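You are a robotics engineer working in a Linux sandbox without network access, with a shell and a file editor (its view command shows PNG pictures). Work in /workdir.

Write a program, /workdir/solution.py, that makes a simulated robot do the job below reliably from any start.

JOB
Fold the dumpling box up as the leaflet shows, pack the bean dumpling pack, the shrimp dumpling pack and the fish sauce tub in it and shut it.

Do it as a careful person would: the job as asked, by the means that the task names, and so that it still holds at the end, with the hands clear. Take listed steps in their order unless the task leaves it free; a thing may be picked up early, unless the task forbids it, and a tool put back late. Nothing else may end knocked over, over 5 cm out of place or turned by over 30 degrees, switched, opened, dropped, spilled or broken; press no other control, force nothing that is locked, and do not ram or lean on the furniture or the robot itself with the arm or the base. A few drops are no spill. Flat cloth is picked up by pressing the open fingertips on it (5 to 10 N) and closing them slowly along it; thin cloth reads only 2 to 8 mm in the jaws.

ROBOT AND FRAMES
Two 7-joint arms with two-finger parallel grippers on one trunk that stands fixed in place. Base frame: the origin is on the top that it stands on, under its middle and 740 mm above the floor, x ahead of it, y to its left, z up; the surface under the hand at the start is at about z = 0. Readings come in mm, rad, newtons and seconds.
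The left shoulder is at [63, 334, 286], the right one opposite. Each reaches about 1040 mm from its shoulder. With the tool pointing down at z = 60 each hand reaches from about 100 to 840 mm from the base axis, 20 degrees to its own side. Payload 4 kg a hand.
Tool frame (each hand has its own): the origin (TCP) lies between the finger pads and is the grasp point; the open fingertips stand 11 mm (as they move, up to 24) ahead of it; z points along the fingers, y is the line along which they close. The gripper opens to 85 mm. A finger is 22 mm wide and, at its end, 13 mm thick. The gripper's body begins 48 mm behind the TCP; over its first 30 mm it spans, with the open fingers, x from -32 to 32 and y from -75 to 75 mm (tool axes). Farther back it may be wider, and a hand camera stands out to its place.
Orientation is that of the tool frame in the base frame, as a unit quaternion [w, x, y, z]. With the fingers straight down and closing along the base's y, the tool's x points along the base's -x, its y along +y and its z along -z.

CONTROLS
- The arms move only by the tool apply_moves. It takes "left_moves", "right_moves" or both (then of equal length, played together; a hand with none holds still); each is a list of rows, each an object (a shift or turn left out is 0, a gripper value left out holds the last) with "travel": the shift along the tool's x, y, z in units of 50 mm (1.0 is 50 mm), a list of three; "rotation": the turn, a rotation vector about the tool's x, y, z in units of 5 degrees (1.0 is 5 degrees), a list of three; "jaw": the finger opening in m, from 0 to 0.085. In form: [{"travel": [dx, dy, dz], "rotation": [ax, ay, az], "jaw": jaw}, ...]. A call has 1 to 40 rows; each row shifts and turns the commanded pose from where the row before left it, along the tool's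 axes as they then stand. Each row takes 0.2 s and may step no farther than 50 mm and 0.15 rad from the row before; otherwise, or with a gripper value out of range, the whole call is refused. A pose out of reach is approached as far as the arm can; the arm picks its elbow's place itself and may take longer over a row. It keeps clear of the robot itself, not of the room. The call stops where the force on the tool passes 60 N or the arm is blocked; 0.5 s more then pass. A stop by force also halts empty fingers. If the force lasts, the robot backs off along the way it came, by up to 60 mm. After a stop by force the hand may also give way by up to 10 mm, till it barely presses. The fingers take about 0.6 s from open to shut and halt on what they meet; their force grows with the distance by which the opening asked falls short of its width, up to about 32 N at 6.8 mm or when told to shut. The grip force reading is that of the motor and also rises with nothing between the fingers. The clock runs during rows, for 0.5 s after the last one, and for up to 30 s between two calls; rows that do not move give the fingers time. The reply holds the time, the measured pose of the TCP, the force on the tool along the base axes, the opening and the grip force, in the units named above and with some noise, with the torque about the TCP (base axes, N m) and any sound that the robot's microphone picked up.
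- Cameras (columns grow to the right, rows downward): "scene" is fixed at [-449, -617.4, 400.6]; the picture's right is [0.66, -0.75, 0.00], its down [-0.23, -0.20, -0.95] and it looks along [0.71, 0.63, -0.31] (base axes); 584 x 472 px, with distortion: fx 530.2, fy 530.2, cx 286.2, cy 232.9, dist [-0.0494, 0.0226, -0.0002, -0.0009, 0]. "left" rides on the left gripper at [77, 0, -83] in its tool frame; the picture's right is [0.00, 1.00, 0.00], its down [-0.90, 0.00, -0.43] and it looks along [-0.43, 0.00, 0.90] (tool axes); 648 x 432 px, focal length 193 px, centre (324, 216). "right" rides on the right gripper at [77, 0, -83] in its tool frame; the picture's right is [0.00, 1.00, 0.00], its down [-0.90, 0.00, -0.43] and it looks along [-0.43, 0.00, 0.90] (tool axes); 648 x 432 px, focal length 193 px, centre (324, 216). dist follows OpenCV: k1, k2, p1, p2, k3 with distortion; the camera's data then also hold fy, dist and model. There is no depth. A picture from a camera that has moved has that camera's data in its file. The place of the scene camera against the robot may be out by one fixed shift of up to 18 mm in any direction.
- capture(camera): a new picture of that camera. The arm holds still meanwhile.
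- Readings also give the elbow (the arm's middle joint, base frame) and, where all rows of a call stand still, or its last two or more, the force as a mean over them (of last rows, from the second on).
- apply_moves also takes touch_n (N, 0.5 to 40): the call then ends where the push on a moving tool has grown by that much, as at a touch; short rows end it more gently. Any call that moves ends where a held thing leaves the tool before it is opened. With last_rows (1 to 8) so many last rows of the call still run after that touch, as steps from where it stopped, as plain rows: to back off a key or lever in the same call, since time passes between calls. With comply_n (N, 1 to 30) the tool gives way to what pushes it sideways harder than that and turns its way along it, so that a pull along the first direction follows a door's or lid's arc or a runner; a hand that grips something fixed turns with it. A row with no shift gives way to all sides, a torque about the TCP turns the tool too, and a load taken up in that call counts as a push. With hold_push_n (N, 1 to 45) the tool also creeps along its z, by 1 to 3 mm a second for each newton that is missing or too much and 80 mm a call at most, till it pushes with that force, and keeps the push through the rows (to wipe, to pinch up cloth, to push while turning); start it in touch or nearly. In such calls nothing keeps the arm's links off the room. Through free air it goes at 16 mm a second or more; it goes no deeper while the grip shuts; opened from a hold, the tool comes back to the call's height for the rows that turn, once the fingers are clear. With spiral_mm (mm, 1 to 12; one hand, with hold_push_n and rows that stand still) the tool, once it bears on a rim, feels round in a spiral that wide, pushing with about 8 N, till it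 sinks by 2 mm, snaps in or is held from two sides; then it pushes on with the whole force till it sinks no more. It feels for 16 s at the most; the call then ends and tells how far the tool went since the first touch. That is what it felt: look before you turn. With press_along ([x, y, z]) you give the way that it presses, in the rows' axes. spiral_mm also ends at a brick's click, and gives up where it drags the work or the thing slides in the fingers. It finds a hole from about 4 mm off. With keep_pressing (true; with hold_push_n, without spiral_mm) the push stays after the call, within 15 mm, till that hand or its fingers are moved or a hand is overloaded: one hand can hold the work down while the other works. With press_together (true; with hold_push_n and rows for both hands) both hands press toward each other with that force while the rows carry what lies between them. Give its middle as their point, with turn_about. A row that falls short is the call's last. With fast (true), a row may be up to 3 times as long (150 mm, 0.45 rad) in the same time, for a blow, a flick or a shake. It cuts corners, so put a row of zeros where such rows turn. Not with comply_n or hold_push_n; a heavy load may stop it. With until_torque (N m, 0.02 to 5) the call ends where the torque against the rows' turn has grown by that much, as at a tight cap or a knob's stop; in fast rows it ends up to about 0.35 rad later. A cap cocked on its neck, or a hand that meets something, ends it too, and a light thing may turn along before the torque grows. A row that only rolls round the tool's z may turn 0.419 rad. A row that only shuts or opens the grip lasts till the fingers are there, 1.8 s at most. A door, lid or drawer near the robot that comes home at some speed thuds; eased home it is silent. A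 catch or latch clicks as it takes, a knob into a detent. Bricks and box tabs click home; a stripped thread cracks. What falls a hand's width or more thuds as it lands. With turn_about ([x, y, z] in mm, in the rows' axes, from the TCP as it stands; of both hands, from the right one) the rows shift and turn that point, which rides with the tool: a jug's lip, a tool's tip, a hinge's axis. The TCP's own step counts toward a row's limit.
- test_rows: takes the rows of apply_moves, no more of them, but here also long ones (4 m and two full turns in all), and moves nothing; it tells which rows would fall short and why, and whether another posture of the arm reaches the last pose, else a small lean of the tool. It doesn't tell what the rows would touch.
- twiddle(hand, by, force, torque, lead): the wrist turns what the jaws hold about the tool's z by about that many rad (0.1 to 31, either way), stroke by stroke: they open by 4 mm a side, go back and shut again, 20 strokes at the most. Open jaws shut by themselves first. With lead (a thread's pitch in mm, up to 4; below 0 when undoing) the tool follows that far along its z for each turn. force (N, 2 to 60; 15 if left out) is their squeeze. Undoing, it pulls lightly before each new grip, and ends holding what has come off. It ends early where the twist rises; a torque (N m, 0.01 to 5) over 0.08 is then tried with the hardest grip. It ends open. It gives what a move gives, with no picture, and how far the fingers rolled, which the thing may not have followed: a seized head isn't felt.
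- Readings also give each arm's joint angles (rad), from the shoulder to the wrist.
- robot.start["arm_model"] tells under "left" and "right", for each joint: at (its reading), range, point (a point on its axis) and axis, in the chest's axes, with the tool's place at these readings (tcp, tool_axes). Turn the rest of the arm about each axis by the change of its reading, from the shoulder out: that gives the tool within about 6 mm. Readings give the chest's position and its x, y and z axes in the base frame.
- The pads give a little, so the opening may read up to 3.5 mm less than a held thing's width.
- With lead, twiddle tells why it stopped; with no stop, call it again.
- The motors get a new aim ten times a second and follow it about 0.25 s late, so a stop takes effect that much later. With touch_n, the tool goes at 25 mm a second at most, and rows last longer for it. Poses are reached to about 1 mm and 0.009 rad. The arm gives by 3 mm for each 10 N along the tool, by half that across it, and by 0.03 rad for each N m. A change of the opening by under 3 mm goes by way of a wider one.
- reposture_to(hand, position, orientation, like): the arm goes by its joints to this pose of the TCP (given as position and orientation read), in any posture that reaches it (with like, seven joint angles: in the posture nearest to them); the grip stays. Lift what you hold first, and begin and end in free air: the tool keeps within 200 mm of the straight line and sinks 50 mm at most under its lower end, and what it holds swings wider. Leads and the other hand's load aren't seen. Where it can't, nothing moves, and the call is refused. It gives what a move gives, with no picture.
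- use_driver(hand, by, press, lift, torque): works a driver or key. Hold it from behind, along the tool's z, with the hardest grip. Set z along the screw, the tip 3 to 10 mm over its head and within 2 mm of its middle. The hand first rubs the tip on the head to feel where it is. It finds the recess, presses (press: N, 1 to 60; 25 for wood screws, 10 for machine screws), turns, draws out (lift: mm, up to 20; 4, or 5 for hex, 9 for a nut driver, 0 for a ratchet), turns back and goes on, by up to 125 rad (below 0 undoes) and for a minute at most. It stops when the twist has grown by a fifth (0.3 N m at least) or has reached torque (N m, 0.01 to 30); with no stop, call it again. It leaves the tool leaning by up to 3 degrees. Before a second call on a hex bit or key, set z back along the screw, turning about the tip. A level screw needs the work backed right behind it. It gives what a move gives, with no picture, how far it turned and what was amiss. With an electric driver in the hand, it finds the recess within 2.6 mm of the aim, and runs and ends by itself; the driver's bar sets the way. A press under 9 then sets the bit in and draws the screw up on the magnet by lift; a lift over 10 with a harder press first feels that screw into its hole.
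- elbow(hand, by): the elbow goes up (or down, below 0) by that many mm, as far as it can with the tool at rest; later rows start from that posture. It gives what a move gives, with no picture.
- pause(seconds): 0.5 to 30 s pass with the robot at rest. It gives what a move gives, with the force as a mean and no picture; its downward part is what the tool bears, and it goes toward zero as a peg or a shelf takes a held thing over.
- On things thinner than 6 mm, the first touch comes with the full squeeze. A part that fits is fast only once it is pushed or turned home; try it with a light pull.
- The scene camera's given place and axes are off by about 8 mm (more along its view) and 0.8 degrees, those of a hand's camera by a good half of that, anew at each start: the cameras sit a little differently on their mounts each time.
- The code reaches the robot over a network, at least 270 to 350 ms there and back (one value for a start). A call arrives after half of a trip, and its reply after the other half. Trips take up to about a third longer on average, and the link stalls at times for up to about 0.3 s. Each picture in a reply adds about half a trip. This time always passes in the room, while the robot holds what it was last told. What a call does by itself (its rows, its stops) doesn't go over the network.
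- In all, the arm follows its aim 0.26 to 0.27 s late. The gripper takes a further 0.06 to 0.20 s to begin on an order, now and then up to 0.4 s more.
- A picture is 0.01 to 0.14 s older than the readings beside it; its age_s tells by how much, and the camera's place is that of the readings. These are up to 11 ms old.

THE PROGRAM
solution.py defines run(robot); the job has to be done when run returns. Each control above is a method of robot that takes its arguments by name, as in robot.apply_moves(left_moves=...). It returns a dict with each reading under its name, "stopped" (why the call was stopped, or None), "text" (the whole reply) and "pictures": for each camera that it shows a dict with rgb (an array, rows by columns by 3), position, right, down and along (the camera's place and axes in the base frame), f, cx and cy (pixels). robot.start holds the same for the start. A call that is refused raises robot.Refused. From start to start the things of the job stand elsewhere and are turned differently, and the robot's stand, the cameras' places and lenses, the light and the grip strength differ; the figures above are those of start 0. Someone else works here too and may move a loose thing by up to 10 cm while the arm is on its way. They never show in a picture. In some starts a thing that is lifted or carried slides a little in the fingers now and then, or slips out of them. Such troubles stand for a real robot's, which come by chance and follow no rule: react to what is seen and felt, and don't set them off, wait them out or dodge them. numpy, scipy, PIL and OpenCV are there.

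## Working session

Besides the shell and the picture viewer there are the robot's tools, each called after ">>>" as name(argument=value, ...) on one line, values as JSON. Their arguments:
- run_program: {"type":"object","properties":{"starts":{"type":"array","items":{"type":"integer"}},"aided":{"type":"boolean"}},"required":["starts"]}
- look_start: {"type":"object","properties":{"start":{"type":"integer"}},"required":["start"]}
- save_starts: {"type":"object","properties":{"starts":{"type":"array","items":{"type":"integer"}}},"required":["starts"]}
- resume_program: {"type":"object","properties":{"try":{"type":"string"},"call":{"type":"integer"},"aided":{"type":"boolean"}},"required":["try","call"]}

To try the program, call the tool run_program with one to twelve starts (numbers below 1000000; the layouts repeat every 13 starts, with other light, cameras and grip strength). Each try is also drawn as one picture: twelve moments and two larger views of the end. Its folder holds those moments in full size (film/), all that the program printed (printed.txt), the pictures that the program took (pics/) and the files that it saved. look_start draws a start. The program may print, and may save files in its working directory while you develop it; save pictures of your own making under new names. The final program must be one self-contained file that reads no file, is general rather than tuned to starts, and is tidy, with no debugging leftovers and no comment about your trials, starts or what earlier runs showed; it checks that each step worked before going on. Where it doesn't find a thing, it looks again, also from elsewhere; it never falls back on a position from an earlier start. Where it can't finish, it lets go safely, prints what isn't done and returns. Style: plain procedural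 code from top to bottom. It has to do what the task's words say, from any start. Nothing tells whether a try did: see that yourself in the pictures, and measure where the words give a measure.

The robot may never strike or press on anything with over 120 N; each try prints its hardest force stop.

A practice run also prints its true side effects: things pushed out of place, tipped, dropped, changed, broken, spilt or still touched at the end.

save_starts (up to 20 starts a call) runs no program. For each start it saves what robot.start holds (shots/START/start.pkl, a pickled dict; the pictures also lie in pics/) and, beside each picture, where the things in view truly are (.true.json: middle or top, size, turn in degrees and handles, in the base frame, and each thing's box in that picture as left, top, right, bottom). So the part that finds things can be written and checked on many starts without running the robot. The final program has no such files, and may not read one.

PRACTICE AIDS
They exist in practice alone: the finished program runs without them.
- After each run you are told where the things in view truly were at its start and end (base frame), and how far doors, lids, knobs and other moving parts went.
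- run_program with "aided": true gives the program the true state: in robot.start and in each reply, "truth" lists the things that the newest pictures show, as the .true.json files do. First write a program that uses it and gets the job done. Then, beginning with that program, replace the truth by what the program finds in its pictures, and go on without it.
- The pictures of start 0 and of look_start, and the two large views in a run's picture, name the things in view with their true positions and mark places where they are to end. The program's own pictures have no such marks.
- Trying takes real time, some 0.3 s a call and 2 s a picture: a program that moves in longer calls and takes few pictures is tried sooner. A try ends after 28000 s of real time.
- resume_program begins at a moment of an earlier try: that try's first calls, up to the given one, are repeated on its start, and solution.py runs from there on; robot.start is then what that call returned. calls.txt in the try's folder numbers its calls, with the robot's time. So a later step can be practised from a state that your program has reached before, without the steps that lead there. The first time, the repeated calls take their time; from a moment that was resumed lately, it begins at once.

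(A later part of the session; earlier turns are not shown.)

>>> resume_program(try="runs/037_start0", call=280, aided=true)

```text
start 0: the program ran to its end; ended at 702 s after 16 calls; force stops 0; side effects: order box flap is still touched; picture: runs/038_start0/film.png
truly, at the start (base frame, mm): dumpling box middle [168.0, 161.0, 1.0], turned -90.0 degrees; bean dumpling pack middle [183.0, -280.0, 9.0], turned 75.0 degrees; dumpling box inside top [172.0, 161.0, 2.0], turned -90.0 degrees; shrimp dumpling pack middle [122.0, -185.0, 9.0], turned 179.0 degrees; fish sauce tub middle [15.0, -201.0, 9.0], turned -102.0 degrees; dumpling box right lid wing middle [342.0, 58.0, 1.0], turned to 0.0 degrees (shut 90.0, open 0.0); leaflet middle [394.0, -228.0, 133.0], turned -89.0 degrees; dumpling box right back ear middle [254.0, 54.0, 1.0], turned to 0.0 degrees (shut 90.0, open 0.0); dumpling box lid middle [341.0, 161.0, 1.0], turned to -0.0 degrees (shut 90.0, open 0.0); dumpling box tuck flap middle [425.0, 162.0, 1.0], turned to -0.0 degrees (shut 90.0, open 0.0); dumpling box back wall middle [255.0, 161.0, 1.0], turned to -0.0 degrees (shut 90.0, open 0.0); dumpling box right outer wall middle [168.0, 41.0, 1.0], turned to -0.0 degrees (shut 90.0, open 0.0); dumpling box right wall top middle [168.0, 4.0, 1.0], turned to 0.0 degrees (shut 90.0, open 0.0); dumpling box right inner wall middle [168.0, -31.0, 1.0], turned to 0.0 degrees (shut 90.0, open 0.0); dumpling box left lid wing middle [342.0, 264.0, 1.0], turned to 0.0 degrees (shut 90.0, open 0.0); dumpling box left back ear middle [253.0, 268.0, 1.0], turned to 0.0 degrees (shut 90.0, open 0.0)
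truly, at the end (base frame, mm): dumpling box middle [444.0, 344.0, 1.0], turned -89.0 degrees; bean dumpling pack middle [458.0, 347.0, 11.0], turned 172.0 degrees; shrimp dumpling pack middle [458.0, 344.0, 28.0], turned -8.0 degrees; fish sauce tub middle [459.0, 342.0, 46.0], turned -35.0 degrees; dumpling box tuck flap middle [365.0, 343.0, 85.0], turned to 22.1 degrees (shut 90.0, open 0.0); dumpling box lid middle [446.0, 344.0, 80.0], turned to 77.6 degrees (shut 90.0, open 0.0); dumpling box left wall top middle [444.0, 428.0, 69.0], turned to 87.6 degrees (shut 90.0, open 0.0); dumpling box front wall middle [387.0, 344.0, 34.0], turned to 83.3 degrees (shut 90.0, open 0.0); dumpling box right front ear middle [411.0, 260.0, 36.0], turned to 89.5 degrees (shut 90.0, open 0.0); dumpling box left lid wing middle [440.0, 421.0, 55.0], turned to 91.6 degrees (shut 90.0, open 0.0); dumpling box right wall top middle [445.0, 260.0, 69.0], turned to 83.7 degrees (shut 90.0, open 0.0); dumpling box right lid wing middle [441.0, 268.0, 55.0], turned to 92.6 degrees (shut 90.0, open 0.0); dumpling box left inner wall middle [444.0, 425.0, 36.0], turned to 91.8 degrees (shut 90.0, open 0.0); dumpling box right inner wall middle [445.0, 263.0, 36.0], turned to 95.7 degrees (shut 90.0, open 0.0); dumpling box left front ear middle [410.0, 427.0, 36.0], turned to 89.9 degrees (shut 90.0, open 0.0); dumpling box right outer wall middle [445.0, 258.0, 35.0], turned to 89.6 degrees (shut 90.0, open 0.0)
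truly, parts that move: dumpling box right lid wing turns from 90 (shut) to 0 (open) degrees: 0 at the start, 0 to 172 on the way, 92.6 at the end; dumpling box right back ear turns from 90 (shut) to 0 (open) degrees: 0 at the start, 0 to 89.6 on the way, 89.5 at the end; dumpling box lid turns from 90 (shut) to 0 (open) degrees: -0 at the start, -1.5 to 90.1 on the way, 77.6 at the end; dumpling box tuck flap turns from 90 (shut) to 0 (open) degrees: -0 at the start, -10.9 to 107.9 on the way, 22.1 at the end; dumpling box back wall turns from 90 (shut) to 0 (open) degrees: -0 at the start, -0 to 91.1 on the way, 90.5 at the end; dumpling box right outer wall turns from 90 (shut) to 0 (open) degrees: -0 at the start, -0 to 89.6 on the way, 89.6 at the end; dumpling box right wall top turns from 90 (shut) to 0 (open) degrees: 0 at the start, 0 to 84.1 on the way, 83.7 at the end; dumpling box right inner wall turns from 90 (shut) to 0 (open) degrees: 0 at the start, 0 to 95.7 on the way, 95.7 at the end
aside t661 bw=91 fw=91 lbe=90 lfe=90 liw=92 llw=92 low=90 lwt=88 l=48 rlw=93 rwt=84 tf=49 ([445.0, 344.0, 1.0], 0.0, 0) 
t60 t663 bw=91 fw=91 lbe=90 lfe=90 liw=92 llw=92 low=90 lwt=88 l=49 rlw=93 rwt=84 tf=64 ([445.0, 344.0, 1.0], 0.0, 0) | r [-95.5 -35.1 136.7] e[2.4 2.7 1.1] F[0.  0.  0.1] g0.3 q[ 0.6  1.4 -2.8] 
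t80 t665 bw=91 fw=91 lfe=90 liw=92 llw=92 low=90 lwt=88 l=49 rfe=90 rlw=93 rwt=84 tf=82 ([445.0, 344.0, 1.0], 0.0, 0) | r [-86.9 -34.6 120.6] e[2.6 3.2 0.2] F[-0.8  0.6  0.6] g0.3 q[ 0.6  1.4 -2.8] 
t95 t667 fw=91 liw=92 llw=92 low=90 lwt=88 l=50 rfe=90 riw=96 rlw=93 row=90 rwt=84 tf=96 ([446.0, 344.0, 1.0], 0.0, 0) | r [-78.  -34.4 111.9] e[2.1 3.4 0.5] F[-1.1  0.5  1. ] g0.3 q[ 0.6  1.4 -2.8] 
t102 t668 fw=91 liw=92 llw=92 low=90 lwt=88 l=50 rfe=90 riw=96 rlw=93 row=90 rwt=84 tf=102 ([446.0, 344.0, 1.0], 0.0, 0) | r [-73.1 -33.2 108.5] e[1.8 4.6 0.4] F[-0.9 -0.5  0.8] g0.3 q[ 0.6  1.4 -2.8] 
t107 t670 fw=91 liw=92 llw=92 low=90 lwt=88 l=49 rfe=90 riw=96 rlw=93 row=90 rwt=84 tf=108 ([446.0, 344.0, 1.0], 0.0, 0) | r [-68.6 -33.3 106.8] e[2.4 4.5 0.6] F[-0.8 -0.   1.2] g0.3 q[ 0.6  1.4 -2.8] 
entered t672 fw=87 liw=92 llw=92 low=90 lwt=88 l=55 rfe=90 riw=96 rlw=93 row=90 rwt=84 tf=103 ([445.0, 344.0, 1.0], 0.0, 0) | r [-73.4 -33.6  98.8] e[-0.7  4.2  1.6] F[-4.4 -2.3  1.9] g0.3 q[ 0.6  1.4 -2.8] 
r off t673 bw=91 fw=83 lbe=90 lfe=90 liw=92 llw=92 low=90 lwt=88 l=62 rfe=90 rlw=93 tf=60 ([445.0, 344.0, 1.0], 1.0, 0) 
down t677 bw=90 fw=83 lbe=90 lfe=90 liw=92 llw=92 low=90 lwt=88 l=90 rfe=90 rwt=84 tf=-11 ([445.0, 344.0, 1.0], 1.0, 0) | l [-20.5  28.1  94.4] e[ 2.5 -0.   1. ] F[ 0.3 -0.5  7.3] g0.1 q[ 0.3  2.2 -1.8] 
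a90 t679 bw=90 fw=83 lbe=90 lfe=90 liw=92 llw=92 low=90 lwt=88 l=90 rfe=90 rwt=84 tf=-6 ([444.0, 344.0, 1.0], 1.0, 0) 
a86 t681 bw=90 fw=83 lbe=90 lfe=90 liw=92 llw=92 low=90 lwt=88 l=86 rfe=90 rwt=84 tf=10 ([444.0, 344.0, 1.0], 1.0, 0) 
a82 t683 bw=90 fw=83 lbe=90 lfe=90 liw=92 llw=92 low=90 lwt=88 l=82 rfe=90 rwt=84 tf=10 ([444.0, 344.0, 1.0], 1.0, 0) 
a76 t686 bw=90 fw=83 lbe=90 lfe=90 liw=92 llw=92 low=90 lwt=88 l=78 rfe=90 rlw=93 tf=22 ([444.0, 344.0, 1.0], 1.0, 0) 
a70 t688 bw=90 fw=83 lbe=90 lfe=90 liw=92 llw=92 low=90 lwt=88 l=78 rfe=90 rwt=84 tf=22 ([444.0, 344.0, 1.0], 1.0, 0) 
later t701 fw=83 lfe=90 liw=92 llw=92 lwt=88 l=78 rfe=90 riw=96 rlw=93 row=90 rwt=84 tf=22 ([444.0, 344.0, 1.0], 1.0, 0)
```

```bash
cd /workdir; cat dev/st1.py dev/st2.py dev/st3.py dev/st4.py
```

```text
def lift_flat(h, hinge, out, length, spin, last, lean=0):
    hinge, out = A(*hinge), A(*out); side = A(-out[1], out[0]) * lean; z = abs(11 * sin(lean)) * 1.1; extra = 0
    def P(th, push=0, dz=0, r=length): return at(*(hinge + out * (r * cos(th) + 11 - push + extra)), z + r * sin(th) + dz, spin, *side, tip=24)
    d = np.r_[-turn2(BOX[2]) @ out, 0]
    for attempt in range(3):
        go(h, P(0, -7, 10), settle=2); go(h, P(0, -7), step=5, settle=0)
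        f = bear(h, A(0, 0, -1), 2.5, 0.5); z += AIM[h][2] - P(0)[2]
        go(h, P(0, 0), step=4, settle=0)
        f2 = bear(h, d, 7.5, 3.5, 10); extra -= (measured(h) - P(0, 0))[:3] @ d
        show(' edge %.1f %.1f z%.1f x%.1f' % (f, f2, z, extra), h)
        go(h, [P(t, 4.5) for t in range(0, 31, 5)], step=6, settle=3); show(' s1', h)
        if -force(h) @ d > 3: break
    go(h, [P(30, -15), P(0, -8, 1), P(8, 3, -0.11 * length)], step=10, settle=0)
    go(h, [P(t, 3, -0.135 * length) for t in range(10, 65, 5)], step=6); show(' s2', h)
    if last: go(h, [P(t, 0, 1, 0.75 * length) for t in np.linspace(80, last, 9)], step=8, settle=2); show(' over', h)
    return P
def start():
    for h in HANDS:
        p = AIM[h].copy(); p[0] = 330; p[2] = 300
        p[1] = min(p[1], -120) if h == 'right' else p[1]
        go(h, p)
    posture('right', A(260, -100, 280, -180, 0, 0)); posture('left', A(350, 330, 260, 180, 0, 0)); show('start', 'left', 'right')
def drag(goal):
    go('right', A(220, 60, 200, -180, 0, 0), jaw=85); snap('right'); snap('scene')
    for i in range(4):
        true_box(); e = goal - BOX
        if np.hypot(*e[:2]) < 6 and abs(e[2]) < 2: break
        go('right', at(90, 0, 30, -180), settle=2); sync('right')
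        go('right', at(90, 0, 13, -180), step=6, settle=0); bear('right', A(0, 0, -1), 3, 1)
        go('right', at(90, 0, AIM['right'][2], -180, box=goal + 0.15 * e), step=25, settle=2); show('drag', 'right')
        unpress('right', 20)
    shift('right', z=80)
def phase1():
    true_box()
    posture('right', at(-20, -40, 130, 0))
    go('right', at(-140, 0, 70), jaw=30)
    go('left', at(100, 20, 80, 180, 20), jaw=0)
    press('left', at(28, 10, 6, 180, 25, tip=24))
    P = lift_flat('right', (-53.5, 0), (-1, 0), 68, 0, 146)
    go('right', [P(t, 0, 6, 55) for t in (130, 110, 90)] + [P(90, -15, 40)], step=15); show('front', 'right')
    unpress('left'); true_box()
    go('left', at(110, 60, 60, 180, 20, 10))
    go('right', at(0, -120, 150, 0)); posture('right', at(40, -140, 150, -270, -15)); go('right', at(70, -150, 60, -270, -15), jaw=0)
    press('left', at(92, 40, 6, 180, 20, 10, tip=24))
    P = lift_flat('right', (80, -83.3), (0, -1), 48, -270, 180, -15)
    go('right', [P(t, 0, 4, 36) for t in (160, 135, 110, 90)] + [P(90, -15, 40)], step=15); show('rear', 'right')
    unpress('left', 70); true_box()
    go('left', [at(95, 150, 100, 270, 20), at(90, 150, 60, 270, 20)])
    go('right', at(85, -35, 100, -270, 0, -8))
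    press('right', at(85, -30, 3, -270, 0, -8, tip=24))
    P = lift_flat('left', (76, 83.3), (0, 1), 48, 270, 180, -20)
    go('left', [P(t, 0, 4, 36) for t in (160, 135, 110, 90)] + [P(90, -15, 40)], step=15); show('lear', 'left')
    unpress('right', 90); true_box()

def holder(b):
    lean = np.interp(WALL - b[0], [60, 150, 290], [-1.5, 4, 30])
    return at(-54 + 56 * sin(lean), 45, 1 + 56 * cos(lean), 270, lean, 0, box=b)
def phase2(Y=315):
    true_box()
    go('left', [at(90, 110, 130, 180, 15), at(30, 65, 150, 270, 26)], jaw=85)
    go('right', [at(90, -70, 120, -180, 15), at(106, -80, 76, -180, 20)], jaw=30)
    go('right', at(91, -82.5, 32, -180, 22), settle=2); grip('right', 0); show('ear', 'right'); true_box()
    go('left', at(-20, 45, 105, 270, 30)); go('left', at(-47, 45, 52, 270, 30), settle=2)
    go('left', holder(BOX), jaw=0, settle=5); show('pinch', 'left'); true_box()
    b0 = BOX.copy(); L, R = [], []
    for a in np.linspace(4, 69, 15):
        b = A(min(WALL - 62 - 235 * cos(a), b0[0] + 4 * a), b0[1] + (Y - b0[1]) * np.clip((a - 15) / 50, 0, 1), b0[2] * max(0, 1 - a / 40))
        q = turn2(a) @ A(37.5, 31) + [53.5, 1]
        R.append(at(q[0], -82.5, q[1], -180, 22 - a, box=b)); L.append(holder(b))
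    move({'left': L, 'right': R}, step=10); BOX[:] = b; show('carry', 'left', 'right')
    grip('right', 25)
    go('right', [at(q[0] - 25, -85, q[1] + 60, -180, -35, -5), at(-50, -110, 140, -180, -15)]); show('away', 'right')
def home(Y=345):
    go('right', [at(-40, -90, 140, -270, -15, -10), at(0, -50, 90, -270, -15, -10)], jaw=0)
    go('right', at(10, -40, 16, -270, -15, -10, tip=24), settle=2)
    go('right', at(10, -40, 6, -270, -15, -10, tip=24), step=5); bear('right', A(0, 0, -1), 3, 1); show('base', 'left', 'right')
    bs = np.linspace(BOX, A(WALL - 53.5 - 5, Y, 0), 6)[1:]
    move({'left': [holder(b) for b in bs], 'right': [AIM['right'] + np.r_[(b - BOX)[:2], 0, 0, 0, 0] for b in bs]}, step=10, settle=2); BOX[:] = bs[-1]; show('near', 'left', 'right')
    bear('right', A(0, 0, -1), 4, 0); bear('left', A(1, 0, 0), 8, 3, 16); show('home', 'left', 'right')
    unpress('right', 90); show('home', 'left'); true_box()

def front_ear(h):
    s = 1 if h == 'left' else -1; spin = 270 * s
    P = lambda u, v, z=52: at(u, s * v, z, spin, -1.5, 8 * s)
    go(h, [P(-60, 75, 120), P(-105, 115, 110)], jaw=40); go(h, P(-105, 115), settle=2); sync(h)
    exact(h, [P(-85, 115), P(-65, 110), P(-54.5, 97), P(-54.5, 57)], step=12)
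    grip(h, 0); go(h, P(-50.5, 57)); show('flat', 'left', 'right')
def let_go(h, jaw=40):
    shift(h, x=-3.5); grip(h, jaw); shift(h, z=70); sync(h)
def side(h):
    s = 1 if h == 'left' else -1; spin = 360 if s > 0 else 0; other = HANDS[s > 0]
    go(h, at(-100, s * 160, 130, 270 * s), jaw=0); go(h, at(-100, s * 160, 130, spin))
    level = AIM[other].copy()
    def tipped(b):
        q = turn2(b) @ A(85.5 + s * (level[1] - BOX[1]), level[2])
        return A(level[0] - 3, BOX[1] + s * (q[0] - 85.5), q[1], level[3], level[4], level[5] - s * b)
    def Q(th, d=0):
        lean = np.interp(th, [50, 88], [26, 18]); r = np.interp(th, [40, 88], [100, 122]); out = np.interp(th, [40, 75], [8 * (s > 0), 0])
        depth = np.interp(th, [45, 88], [10, 14]) + d
        p = at(-49.5 + depth - 11 * cos(lean), s * (85.5 + r * cos(th) + 14), r * sin(th) - 10 / np.tan(np.radians(26)) - 11 * sin(lean), spin, -lean, s * out, tip=24)
        return p
    go(other, [tipped(0), tipped(5), tipped(10)], step=8); show('tipped', other); snap('scene', h + '1')
    go(h, [Q(35, -35), Q(19, -25)]); go(h, Q(19), step=10); show('under', h); snap(h, h + '2')
    move({h: [Q(25), Q(31)], other: [tipped(5), tipped(0)]}, step=8); go(other, level); show('level', h, other)
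    go(h, [Q(t) for t in range(40, 65, 8)], step=14); show(' up', h)
    go(h, [Q(t) for t in range(72, 89, 8)], step=14); show(' up', h); snap(h, h + '3')
def roll(h):
    s = 1 if h == 'left' else -1; spin = 360 if s > 0 else 0
    def F(v, z, j): return at(3, s * (v + j / 2), z, spin, -18, tip=24 - 13 * (j / 85) ** 2.3)
    go(h, [F(85, 108, 0), F(65, 97, 0), F(45, 78, 0)], step=10); show('over', h)
    for v, z, j in ((39, 76, 35), (37, 76, 72), (39, 56, 70), (45, 44, 46), (57, 30, 34), (68, 26, 20), (80, 26, 4)): go(h, F(v, z, j), jaw=j, step=6, settle=2)
    show('squeezed', h); go(h, F(80, 8, 4), step=4); show('slid', h)
    grip(h, 30); shift(h, z=90); show('left it', h); snap(h, h + '4')
def hold(h):
    s = 1 if h == 'left' else -1
    P = lambda u, v, z=52: at(u, s * v, z, 270 * s, -1.5, 8 * s)
    go(h, at(-100, s * 160, 130, AIM[h][3])); go(h, [at(-100, s * 160, 130, 270 * s), P(-54.5, 65, 120)], jaw=30); go(h, P(-54.5, 55), settle=2)
    grip(h, 0); go(h, P(-50.5, 55)); show('hold', 'left', 'right')

def hand_cloud(j):
    a = 24 - 13 * (j / 85) ** 2.3
    P = [(x, y * (j / 2 + t), z) for x in (-11, 11) for y in (-1, 1) for t in (0, 13) for z in (a, a - 15, a - 30)]
    P += [(x, y * w, z) for x in (-20, 20) for y in (-1, 1) for w, z in ((j / 2 + 30, -25), (75, -50), (75, -80))]
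    P += [(x, y, z) for x in (60, 97) for y in (-20, 20) for z in (-68, -115)] + [(78, y, z) for y in (-46, 0, 46) for z in (-160, -195)]
    P += [(r * cos(t), r * sin(t), z) for r, z in ((34, -50), (40, -100), (45, -150), (45, -200), (50, -250), (55, -310)) for t in range(0, 360, 30)]
    return np.array(P)
def room_for(p, others, j=80):
    P = hand_cloud(j) @ axes(p).T + p[:3]
    gaps = [np.hypot(P[:, 0] - 60, P[:, 1] + 330) - np.interp(P[:, 2], [170, 230], [50, 70]),
            np.hypot(P[:, 0] + 10, P[:, 1]) - 50, np.maximum(np.hypot(np.maximum(P[:, 0] - 30, 0), P[:, 1]) - 40, P[:, 2] - 120),
            np.max([P[:, 1] - LEAF[1], (LEAF[0] + P[:, 2] * 0.577 - P[:, 0]) * 0.866, P[:, 2] - 265], axis=0)]
    for x, y, yaw, a, b in others:
        q = np.abs((P[:, :2] - [x, y]) @ turn2(yaw)) - [a / 2, b / 2]
        gaps.append(np.maximum(q.max(1), P[:, 2] - 18) + 10)
    return np.min(gaps)
def grasps(item, others):
    x, y, yaw, a, b = item; found = []
    for spin in (range(-75, 270, 15) if a == b else [(yaw + k + 80) % 360 - 80 for k in (0, 180)]):
        for lean in (8, 14, 20, 26, 32):
            p = at(0, 0, 3 + 11 * sin(lean), 0, -lean, 0, tip=24 - 13 * (b / 85) ** 2.3, box=A(x, y, spin))
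            w = p[:3] - 310 * axes(p)[:, 2] - [60, 330, 286]; az = np.degrees(np.arctan2(w[1], w[0]))
            if 5 < spin - az < 355 and 280 < np.linalg.norm(w) < 715:
                gap = room_for(p, others); found.append((min(gap, 30) - 0.6 * lean, gap, lean, p))
    return sorted(found, key=lambda f: -f[0])
LEAF = [297, -18]
SIZES = {'bean dumpling pack': (70, 54), 'shrimp dumpling pack': (70, 54), 'fish sauce tub': (44, 44)}
def park():
    go('right', [A(300, 150, 330, AIM['right'][3], 0, 0), A(300, -200, 330, -180, 0, 0), A(300, -560, 330, -180, 0, 0)])
def pack(name, level):
    h = 'left'
    go(h, [A(300, 160, 200, 180, 0, 0), A(190, -80, 200, 90, 0, 0)], jaw=80); snap(h)
    T = {n: (*t['centre'][:2], t['yaw'], *SIZES[n]) for n, t in things().items() if n in SIZES}
    item = T.pop(name); _, gap, lean, p = grasps(item, T.values())[0]; print(name, item, gap, lean, p)
    above = p - np.r_[110 * axes(p)[:, 2], 0, 0, 0]
    go(h, above); go(h, p, step=20); grip(h, item[4] - 5); show('grasp', h)
    go(h, [above, A(190, -80, 200, 100, 0, 0), A(300, 160, 200, 240, 0, 0)])
    lean = min(lean, 12)
    drop = lambda z: at(0, 0, z + 11 * sin(lean), 0, -lean, 0, tip=24 - 13 * (item[4] / 85) ** 2.3, box=A(BOX[0] + 2, BOX[1], 350))
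    go(h, [drop(150) - [50, 0, 0, 0, 0, 0], drop(110), drop(level + 22)], settle=2)
    go(h, drop(level), step=5, touch_n=3); show('down', h)
    grip(h, item[4] + 12); shift(h, z=110); snap(h, name[0]); print(things().get(name))
```

View /workdir/runs/038_start0/film.png

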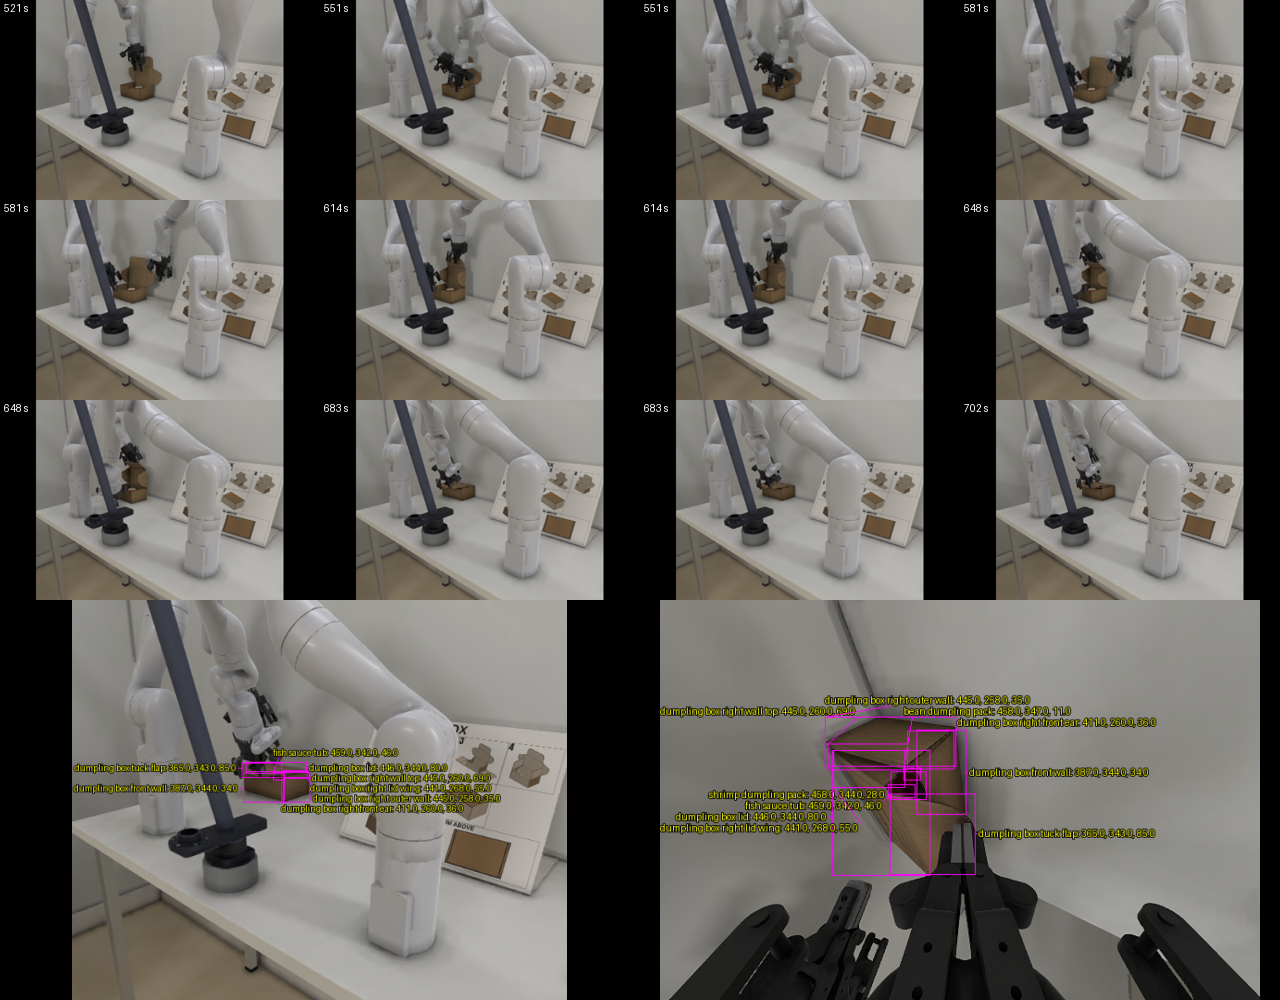

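```bash
cd /workdir; ls start0/pics; cat runs/038_start0/printed.txt | tail -5; ls runs/038_start0 runs/038_start0/film; cat shots/0/pics/*left*.true.json 2>/dev/null | head -50
```

```text
000_left.json
000_left.png
000_right.json
000_right.png
000_scene.json
000_scene.png
a86 t681 bw=90 fw=83 lbe=90 lfe=90 liw=92 llw=92 low=90 lwt=88 l=86 rfe=90 rwt=84 tf=10 ([444.0, 344.0, 1.0], 1.0, 0) 
a82 t683 bw=90 fw=83 lbe=90 lfe=90 liw=92 llw=92 low=90 lwt=88 l=82 rfe=90 rwt=84 tf=10 ([444.0, 344.0, 1.0], 1.0, 0) 
a76 t686 bw=90 fw=83 lbe=90 lfe=90 liw=92 llw=92 low=90 lwt=88 l=78 rfe=90 rlw=93 tf=22 ([444.0, 344.0, 1.0], 1.0, 0) 
a70 t688 bw=90 fw=83 lbe=90 lfe=90 liw=92 llw=92 low=90 lwt=88 l=78 rfe=90 rwt=84 tf=22 ([444.0, 344.0, 1.0], 1.0, 0) 
later t701 fw=83 lfe=90 liw=92 llw=92 lwt=88 l=78 rfe=90 riw=96 rlw=93 row=90 rwt=84 tf=22 ([444.0, 344.0, 1.0], 1.0, 0) 
runs/038_start0:
calls.txt
film
film.png
printed.txt
solution.py
state.txt

runs/038_start0/film:
00_521s.png
01_551s.png
02_551s.png
03_581s.png
04_581s.png
05_614s.png
06_614s.png
07_648s.png
08_648s.png
09_683s.png
10_683s.png
11_702s.png
{"time_s": 0.0, "things": [{"name": "dumpling box", "centre": [168.0, 161.0, 1.0], "size": [171.0, 107.0, 2.0], "yaw": -90.0, "tilt": 0, "foot_top_z": [0.0, 2.0], "box": [353, 0, 492, 62]}, {"name": "bean dumpling pack", "centre": [183.0, -280.0, 9.0], "size": [70.0, 54.0, 18.0], "yaw": 75.0, "tilt": 0, "foot_top_z": [0.0, 18.0], "box": [44, 0, 116, 55]}, {"name": "dumpling box inside", "top": [172.0, 161.0, 2.0], "size": [132.0, 81.0], "yaw": -90.0}, {"name": "shrimp dumpling pack", "centre": [122.0, -185.0, 9.0], "size": [70.0, 54.0, 18.0], "yaw": 179.0, "tilt": 0, "foot_top_z": [0.0, 18.0]}, {"name": "fish sauce tub", "centre": [15.0, -201.0, 9.0], "size": [44.0, 44.0, 18.0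], "yaw": -102.0, "tilt": 0, "foot_top_z": [0.0, 18.0]}, {"name": "dumpling box right lid wing", "centre": [342.0, 58.0, 1.0], "handles": [[352.0, 32.0, 1.0]], "moves": "turns", "axis": [-1.0, 0.0, 0.0], "pivot": [341.0, 84.0, 1.0], "now": 0.0, "shut_open": [90.0, 0.0], "box": [317, 118, 355, 179]}, {"name": "leaflet", "centre": [394.0, -228.0, 133.0], "size": [420.0, 193.0, 265.0], "yaw": -89.0, "tilt": 0, "foot_top_z": [0.0, 265.0], "box": [0, 119, 298, 362]}, {"name": "dumpling box right back ear", "centre": [254.0, 54.0, 1.0], "handles": [[250.0, 36.0, 1.0]], "moves": "turns", "axis": [-1.0, 0.0, 0.0], "pivot": [256.0, 78.0, 1.0], "now": 0.0, "shut_open": [90.0, 0.0], "box": [319, 63, 354, 115]}, {"name": "dumpling box lid", "centre": [341.0, 161.0, 1.0], "moves": "turns", "axis": [0.0, -1.0, 0.0], "pivot": [289.0, 161.0, 1.0], "now": -0.0, "shut_open": [90.0, 0.0], "box": [351, 116, 455, 182]}, {"name": "dumpling box tuck flap", "centre": [425.0, 162.0, 1.0], "handles": [[448.0, 162.0, 1.0]], "moves": "turns", "axis": [0.0, -1.0, 0.0], "pivot": [394.0, 162.0, 1.0], "now": -0.0, "shut_open": [90.0, 0.0], "box": [352, 182, 435, 213]}, {"name": "dumpling box back wall", "centre": [255.0, 161.0, 1.0], "moves": "turns", "axis": [0.0, -1.0, 0.0], "pivot": [221.0, 161.0, 1.0], "now": -0.0, "shut_open": [90.0, 0.0], "box": [351, 61, 474, 116]}, {"name": "dumpling box right outer wall", "centre": [168.0, 41.0, 1.0], "moves": "turns", "axis": [-1.0, 0.0, 0.0], "pivot": [168.0, 75.0, 1.0], "now": -0.0, "shut_open": [90.0, 0.0], "box": [302, 0, 356, 63]}, {"name": "dumpling box right wall top", "centre": [168.0, 4.0, 1.0], "moves": "turns", "axis": [-1.0, 0.0, 0.0], "pivot": [168.0, 7.0, 1.0], "now": 0.0, "shut_open": [90.0, 0.0], "box": [298, 0, 304, 60]}, {"name": "dumpling box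 right inner wall", "centre": [168.0, -31.0, 1.0], "handles": [[168.0, -57.0, 1.0]], "moves": "turns", "axis": [-1.0, 0.0, 0.0], "pivot": [168.0, 2.0, 1.0], "now": 0.0, "shut_open": [90.0, 0.0], "box": [245, 0, 301, 60]}, {"name": "dumpling box left lid wing", "centre": [342.0, 264.0, 1.0], "handles": [[351.0, 291.0, 1.0]], "moves": "turns", "axis": [1.0, 0.0, 0.0], "pivot": [340.0, 239.0, 1.0], "now": 0.0, "shut_open": [90.0, 0.0], "box": [439, 118, 483, 179]}, {"name": "dumpling box left back ear", "centre": [253.0, 268.0, 1.0], "handles": [[249.0, 286.0, 1.0]], "moves": "turns", "axis": [1.0, 0.0, 0.0], "pivot": [255.0, 244.0, 1.0], "now": 0.0, "shut_open": [90.0, 0.0], "box": [459, 63, 507, 115]}]}
```

```bash
cd /workdir; cut -c1-230 runs/037_start0/printed.txt; cat dev/dry.py
```

```text
take t535 bw=83 fw=90 lfe=90 llw=1 lwt=85 l=5 rbe=90 riw=95 row=90 rwt=84 ([434.0, 346.0, 1.0], 0.0, 0) | r [-53.3 -55.1  68.7] e[0.2 1.1 0.1] F[-0.2  0.1 -0. ] g2.1 q[ 0.3  0.9 -2.4] 
half t544 fw=90 lbe=90 lfe=90 liw=95 llw=98 low=90 lwt=85 rbe=90 riw=95 row=90 rwt=84 ([372.0, 346.0, 1.0], 0.0, 0) | l [ 13.1 101.7 126.9] e[ 1.7  0.8 -2. ] F[0.4 1.1 0.8] g0.0 q[ 0.4  2.2 -1.6] 
flat t551 fw=91 lbe=90 liw=95 llw=172 lwt=84 rbe=90 riw=95 row=90 rwt=84 tf=1 ([446.0, 346.0, 1.0], 0.0, 0) | l [ 28.1  53.9 125. ] e[-3.4  2.6 -2.6] F[-12.    3.5   2.7] g0.0 q[ 0.3  2.2 -1.5] | r [-52.5 -54.6  68.8] e[-2.   1.6 
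wing t555 bw=90 fw=91 lfe=90 llw=92 lwt=84 rbe=90 riw=95 row=90 rwt=84 ([446.0, 346.0, 1.0], 0.0, 0) | l [ 12.4 142.1 177.3] e[ 1.   1.2 -3.6] F[ 0.3  1.  -0.4] g0.0 q[ 0.5  1.8 -1.9] 
take t565 fw=91 lbe=90 lfe=90 liw=95 llw=92 low=90 lwt=85 rbe=90 riw=95 row=90 rwt=84 ([446.0, 346.0, 1.0], 0.0, 0) | l [-52.8  63.6  66.3] e[ 0.7 -1.1  0.9] F[-3.9  1.   5.5] g2.1 q[ 0.1  2.  -0.4] 
half t585 fw=90 lbe=90 lfe=90 liw=95 llw=92 low=90 lwt=84 riw=96 rlw=99 row=90 rwt=84 ([375.0, 352.0, 1.0], 0.0, 0) | r [ 11.7 -97.4 131. ] e[0.4 0.9 0.9] F[-0.6 -0.3  0.9] g0.0 q[-0.5  1.4  1.5] 
flat t592 fw=91 lbe=90 lfe=90 liw=96 llw=92 low=90 lwt=83 rlw=172 rwt=84 tf=1 ([446.0, 346.0, 1.0], 0.0, 0) | r [ 27.5 -47.1 128.5] e[-4.2  1.2 -0.2] F[-9.1 -6.1  1.2] g0.0 q[-0.4  1.1  1.6] | l [-52.7  63.9  66.2] e[-2.2 -0.8  0.
wing t596 bw=90 fw=91 lbe=90 lfe=90 liw=96 llw=92 low=90 lwt=83 rlw=93 rwt=84 ([446.0, 346.0, 1.0], 0.0, 0) | r [  12.8 -134.8  182.6] e[1.5 3.5 0.5] F[0.5 0.5 0. ] g0.0 q[-0.6  1.3  1.8] 
tuck pinch t607 bw=83 fw=88 lbe=90 lfe=90 liw=96 llw=92 low=90 lwt=83 l=4 rlw=93 tf=18 ([368.0, 347.0, 1.0], 0.0, 0) | r [ 60.6 -24.1 224.8] e[ 0.1  2.2 -0.2] F[-0.7 -1.5  0. ] g2.3 q[-0.3  1.1  0.4] 
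bent t611 bw=83 fw=88 lbe=90 lfe=90 liw=96 llw=92 low=90 lwt=83 l=3 rlw=93 tf=62 ([368.0, 347.0, 1.0], 0.0, 0) | r [ 29.6 -23.7 202. ] e[1.7 2.6 1. ] F[-0.9 -3.   0.6] g2.3 q[ 0.5  1.6 -1.1] 
rest t617 bw=83 fw=88 lbe=90 lfe=90 liw=96 llw=92 low=90 lwt=83 l=1 rlw=93 tf=25 ([367.0, 347.0, 1.0], 0.0, 0) | r [ 40.1 -49.9 269.1] e[2.5 2.2 0.5] F[-0.1  0.1  0.5] g29.7 q[-0.5  1.3  0.2] 
tuck 50 55 t626 bw=88 fw=88 lbe=90 lfe=90 liw=96 llw=92 low=90 lwt=83 l=10 rlw=93 tf=40 ([367.0, 347.0, 1.0], 0.0, 0) | r [ 16.  -27.7 229.4] e[ 1.6  2.3 -0.2] F[ 0.6 -0.6  0.3] g0.0 q[-0.7  1.2  1.5] 
tuck 58 85 t629 bw=89 fw=88 lbe=90 lfe=90 liw=96 llw=92 low=90 lwt=83 l=13 rlw=93 tf=58 ([367.0, 347.0, 1.0], 0.0, 0) | r [ 11.8 -26.7 208.8] e[0.3 3.2 2.2] F[-0.1  0.2  3.2] g0.0 q[-0.6  1.3  1.4] 
tuck 70 98 t630 bw=86 fw=88 lbe=90 lfe=90 liw=96 llw=92 low=90 lwt=83 l=12 rlw=93 tf=86 ([367.0, 347.0, 1.0], 0.0, 0) | r [ 22.2 -26.9 197.8] e[-0.6  3.   2.1] F[ 0.  -0.1  1.9] g0.0 q[-0.6  1.3  1.3] 
tucked t633 bw=83 fw=88 lbe=90 lfe=90 liw=96 llw=92 low=90 lwt=83 rwt=84 tf=42 ([367.0, 347.0, 1.0], 0.0, 0) | r [-38.5 -66.8 272.8] e[ 1.2  3.2 -0.7] F[ 0.  -0.1 -0.2] g0.0 q[-0.8  1.3  1.4] 
ready t647 fw=90 lfe=90 liw=96 llw=92 low=90 l=6 riw=96 rlw=93 row=90 rwt=84 tf=43 ([377.0, 345.0, 1.0], -4.0, 0) | l [ 90.8  29.3 168.4] e[ 1.   1.2 -1.5] F[ 0.8 -0.6  1.8] g0.1 q[ 0.4  2.  -2.1] | r [-83.7  -1.   34.7] e[ 0.2  2
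lid t653 fw=91 lfe=90 liw=96 llw=92 low=90 lwt=83 l=49 riw=96 rlw=93 row=90 tf=42 ([446.0, 345.0, 1.0], 0.0, 0) | l [ -2.7  27.8 147.7] e[ 0.6 -0.3 -2.5] F[ 0.1 -0.1  0.9] g0.1 q[ 0.4  2.1 -2. ] | r [-78.1   0.3  36.5] e[-0.2  4. 
aside t661 bw=91 fw=91 lbe=90 lfe=90 liw=96 llw=92 low=90 lwt=83 l=49 rlw=93 tf=49 ([445.0, 345.0, 1.0], 0.0, 0) 
tuck in t664 fw=83 liw=96 llw=92 low=90 lwt=83 l=50 riw=96 rlw=93 row=90 rwt=84 tf=121 ([445.0, 346.0, 1.0], 0.0, 0) | l [ -2.4  27.9 147.7] e[ 0.9 -0.2 -2.5] F[ 1.4 -0.3  0.6] g0.1 q[ 0.4  2.1 -2. ] | r [-60.9 -34.8 115.7] e[-1.5
entered t667 fw=83 liw=96 llw=92 low=90 lwt=83 l=60 riw=96 rlw=93 row=90 rwt=84 tf=121 ([445.0, 346.0, 1.0], 0.0, 0) | l [-10.4  28.4 135. ] e[4.  0.3 1.5] F[ 3.4 -1.3  8.4] g0.1 q[ 0.4  2.1 -2. ] | r [-70.5 -34.  100.6] e[-7.9  4
down t672 bw=91 fw=83 lbe=90 lfe=90 liw=97 llw=92 low=90 lwt=83 l=90 rfe=90 tf=89 ([445.0, 346.0, 1.0], 0.0, 0) | l [-21.   29.1  94.8] e[ 2.1  1.  -1.5] F[ 0.2 -0.   0.8] g0.1 q[ 0.3  2.2 -1.8] 
up t673 fw=83 liw=97 llw=92 lwt=83 l=61 rfe=90 riw=96 rlw=93 row=90 rwt=83 tf=69 ([433.0, 346.0, 1.0], 0.0, 0) | l [-23.4  27.4 152.5] e[-0.3 -0.7 -3.8] F[ 1.  -0.5 -0.1] g0.1 q[ 0.4  2.2 -2. ] 
later t684 fw=83 liw=97 llw=92 lwt=83 l=61 rfe=90 riw=96 rlw=93 row=90 rwt=83 tf=69 ([433.0, 346.0, 1.0], 0.0, 0) 
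"""dry run: python3 dev/dry.py "body" -> prints moves with small clearance"""
import sys, glob, inspect
exec(open('/workdir/dev/lib1.py').read())
for f in sorted(glob.glob('/workdir/dev/st?.py')): exec(compile(open(f).read(), f[-6:], 'exec'))
def boxes(j):
    a = 24 - 13 * (j / 85) ** 2.3
    return [(-11, 11, j/2+13, a-38, a), (-14, 14, j/2+30, -48, a-38), (-20, 20, 63+12*j/85, -95, -48), (35, 97, 20, -115, -68), (0, 78, 46, -195, -160)]
CYL = [(38, -150, -72), (45, -345, -150)]
def cloud(j):
    P = []
    for x0, x1, y, z0, z1 in boxes(j):
        P += [(x, yy, z) for x in np.linspace(x0, x1, 4) for yy in np.linspace(-y, y, 9) for z in np.linspace(z0, z1, 4)]
    for r, z0, z1 in CYL: P += [(r*cos(t), r*sin(t), z) for t in range(0, 360, 20) for z in np.arange(z0, z1+1, 19.5)]
    return np.array(P)
def dist(P, j):
    D = []
    for x0, x1, y, z0, z1 in boxes(j):
        q = np.abs(P - [(x0+x1)/2, 0, (z0+z1)/2]) - [(x1-x0)/2, y, (z1-z0)/2]; D.append(np.linalg.norm(np.maximum(q, 0), axis=1) + np.minimum(q.max(1), 0))
    for r, z0, z1 in CYL:
        q = np.c_[np.hypot(P[:, 0], P[:, 1]) - r, np.abs(P[:, 2] - (z0+z1)/2) - (z1-z0)/2]; D.append(np.linalg.norm(np.maximum(q, 0), axis=1) + np.minimum(q.max(1), 0))
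    return np.min(D)
LEAF = [285, -18]; LIM = 12
sys.path.insert(0, '/workdir/dev'); import kin
def joints(h, p):
    side = 1 if h == 'left' else -1
    w = p[:3] - 310 * axes(p)[:, 2] - [60, 330 * side, 286]; az = np.degrees(np.arctan2(w[1], w[0]))
    return kin.ik(h, p[:3], axes(p), [-side * np.radians(az), 0.4, 0, 1.8, 0, 0.9, np.pi - side * np.radians(p[3] - az)])
def links(pts, p): return np.vstack([np.linspace(pts[1], pts[3], 12), np.linspace(pts[3], pts[5], 12), np.linspace(pts[5], p[:3] - 150 * axes(p)[:, 2], 6)])
def check(poses):
    out = {}; W = {h: cloud(JAW[h]) @ axes(p).T + p[:3] for h, p in poses.items()}
    out['hands'] = dist((W['left'] - poses['right'][:3]) @ axes(poses['right']), JAW['right'])
    K = {h: joints(h, p) for h, p in poses.items()}; Lk = {h: links(K[h][2], p) for h, p in poses.items()}
    out['hands'] = min(out['hands'], np.linalg.norm(Lk['left'][:, None] - Lk['right'], axis=2).min() - 95)
    for h, P in W.items():
        p = poses[h]; side = 1 if h == 'left' else -1
        out[h[0]+'-wall'] = WALL - P[:, 0].max()
        out[h[0]+'-col'] = (np.hypot(P[:, 0] - 60, P[:, 1] - 330) - 50).min()
        out[h[0]+'-mast'] = np.maximum(np.hypot(np.maximum(P[:, 0] - 30, 0), P[:, 1]) - 40, P[:, 2] - 120).min()
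        out[h[0]+'-leaf'] = np.max([P[:, 1] - LEAF[1], (LEAF[0] + P[:, 2] * 0.577 - P[:, 0]) * 0.866, P[:, 2] - 265], axis=0).min()
        w = p[:3] - 310 * axes(p)[:, 2] - [60, 330 * side, 286]; az = np.degrees(np.arctan2(w[1], w[0]))
        out[h[0]+'-near'] = np.linalg.norm(w) - 260; out[h[0]+'-far'] = 735 - np.linalg.norm(w)
        out[h[0]+'-j7'] = 182 - abs(np.degrees(K[h][0][6])); out[h[0]+'-j6'] = 122 - abs(np.degrees(K[h][0][5]))
        out[h[0]+'-tab'] = P[:, 2].min() + 18
    return out
def move(ways, jaw={}, step=40, settle=1, **kw):
    ways = {h: np.vstack([AIM[h], w]) for h, w in ways.items()}; worst = {}
    for h in ways:
        if jaw.get(h) is not None: JAW[h] = jaw[h]
    for i in range(len(next(iter(ways.values()))) - 1):
        for t in (0.33, 0.67, 1):
            for h, w in ways.items(): AIM[h] = w[i] + t * (w[i+1] - w[i])
            for k, v in check(AIM).items():
                if k == 'hands' or k[0] in [h[0] for h in ways]: worst[k] = min(worst.get(k, 1e9), v)
    bad = {k: round(v) for k, v in worst.items() if v < LIM}
    if bad: print([f'{f.filename}:{f.lineno}' for f in inspect.stack() if f.filename.startswith('st')][::-1], bad)
    return {'stopped': None}
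def posture(h, p): go(h, p)
def bear(h, d, n, first=0, most=8): go(h, AIM[h] + np.r_[d, 0, 0, 0] * min(first, 3)); return n
def nop(*a, **k): pass
show = snap = true_box = sync = elbow_up = nop
def measured(h): return AIM[h]
def force(h): return np.zeros(3)
AIM.update(left=A(350, 330, 260, 180, 0, 0), right=A(260, -100, 280, -180, 0, 0)); JAW.update(left=0, right=85)
exec(sys.argv[1])
```

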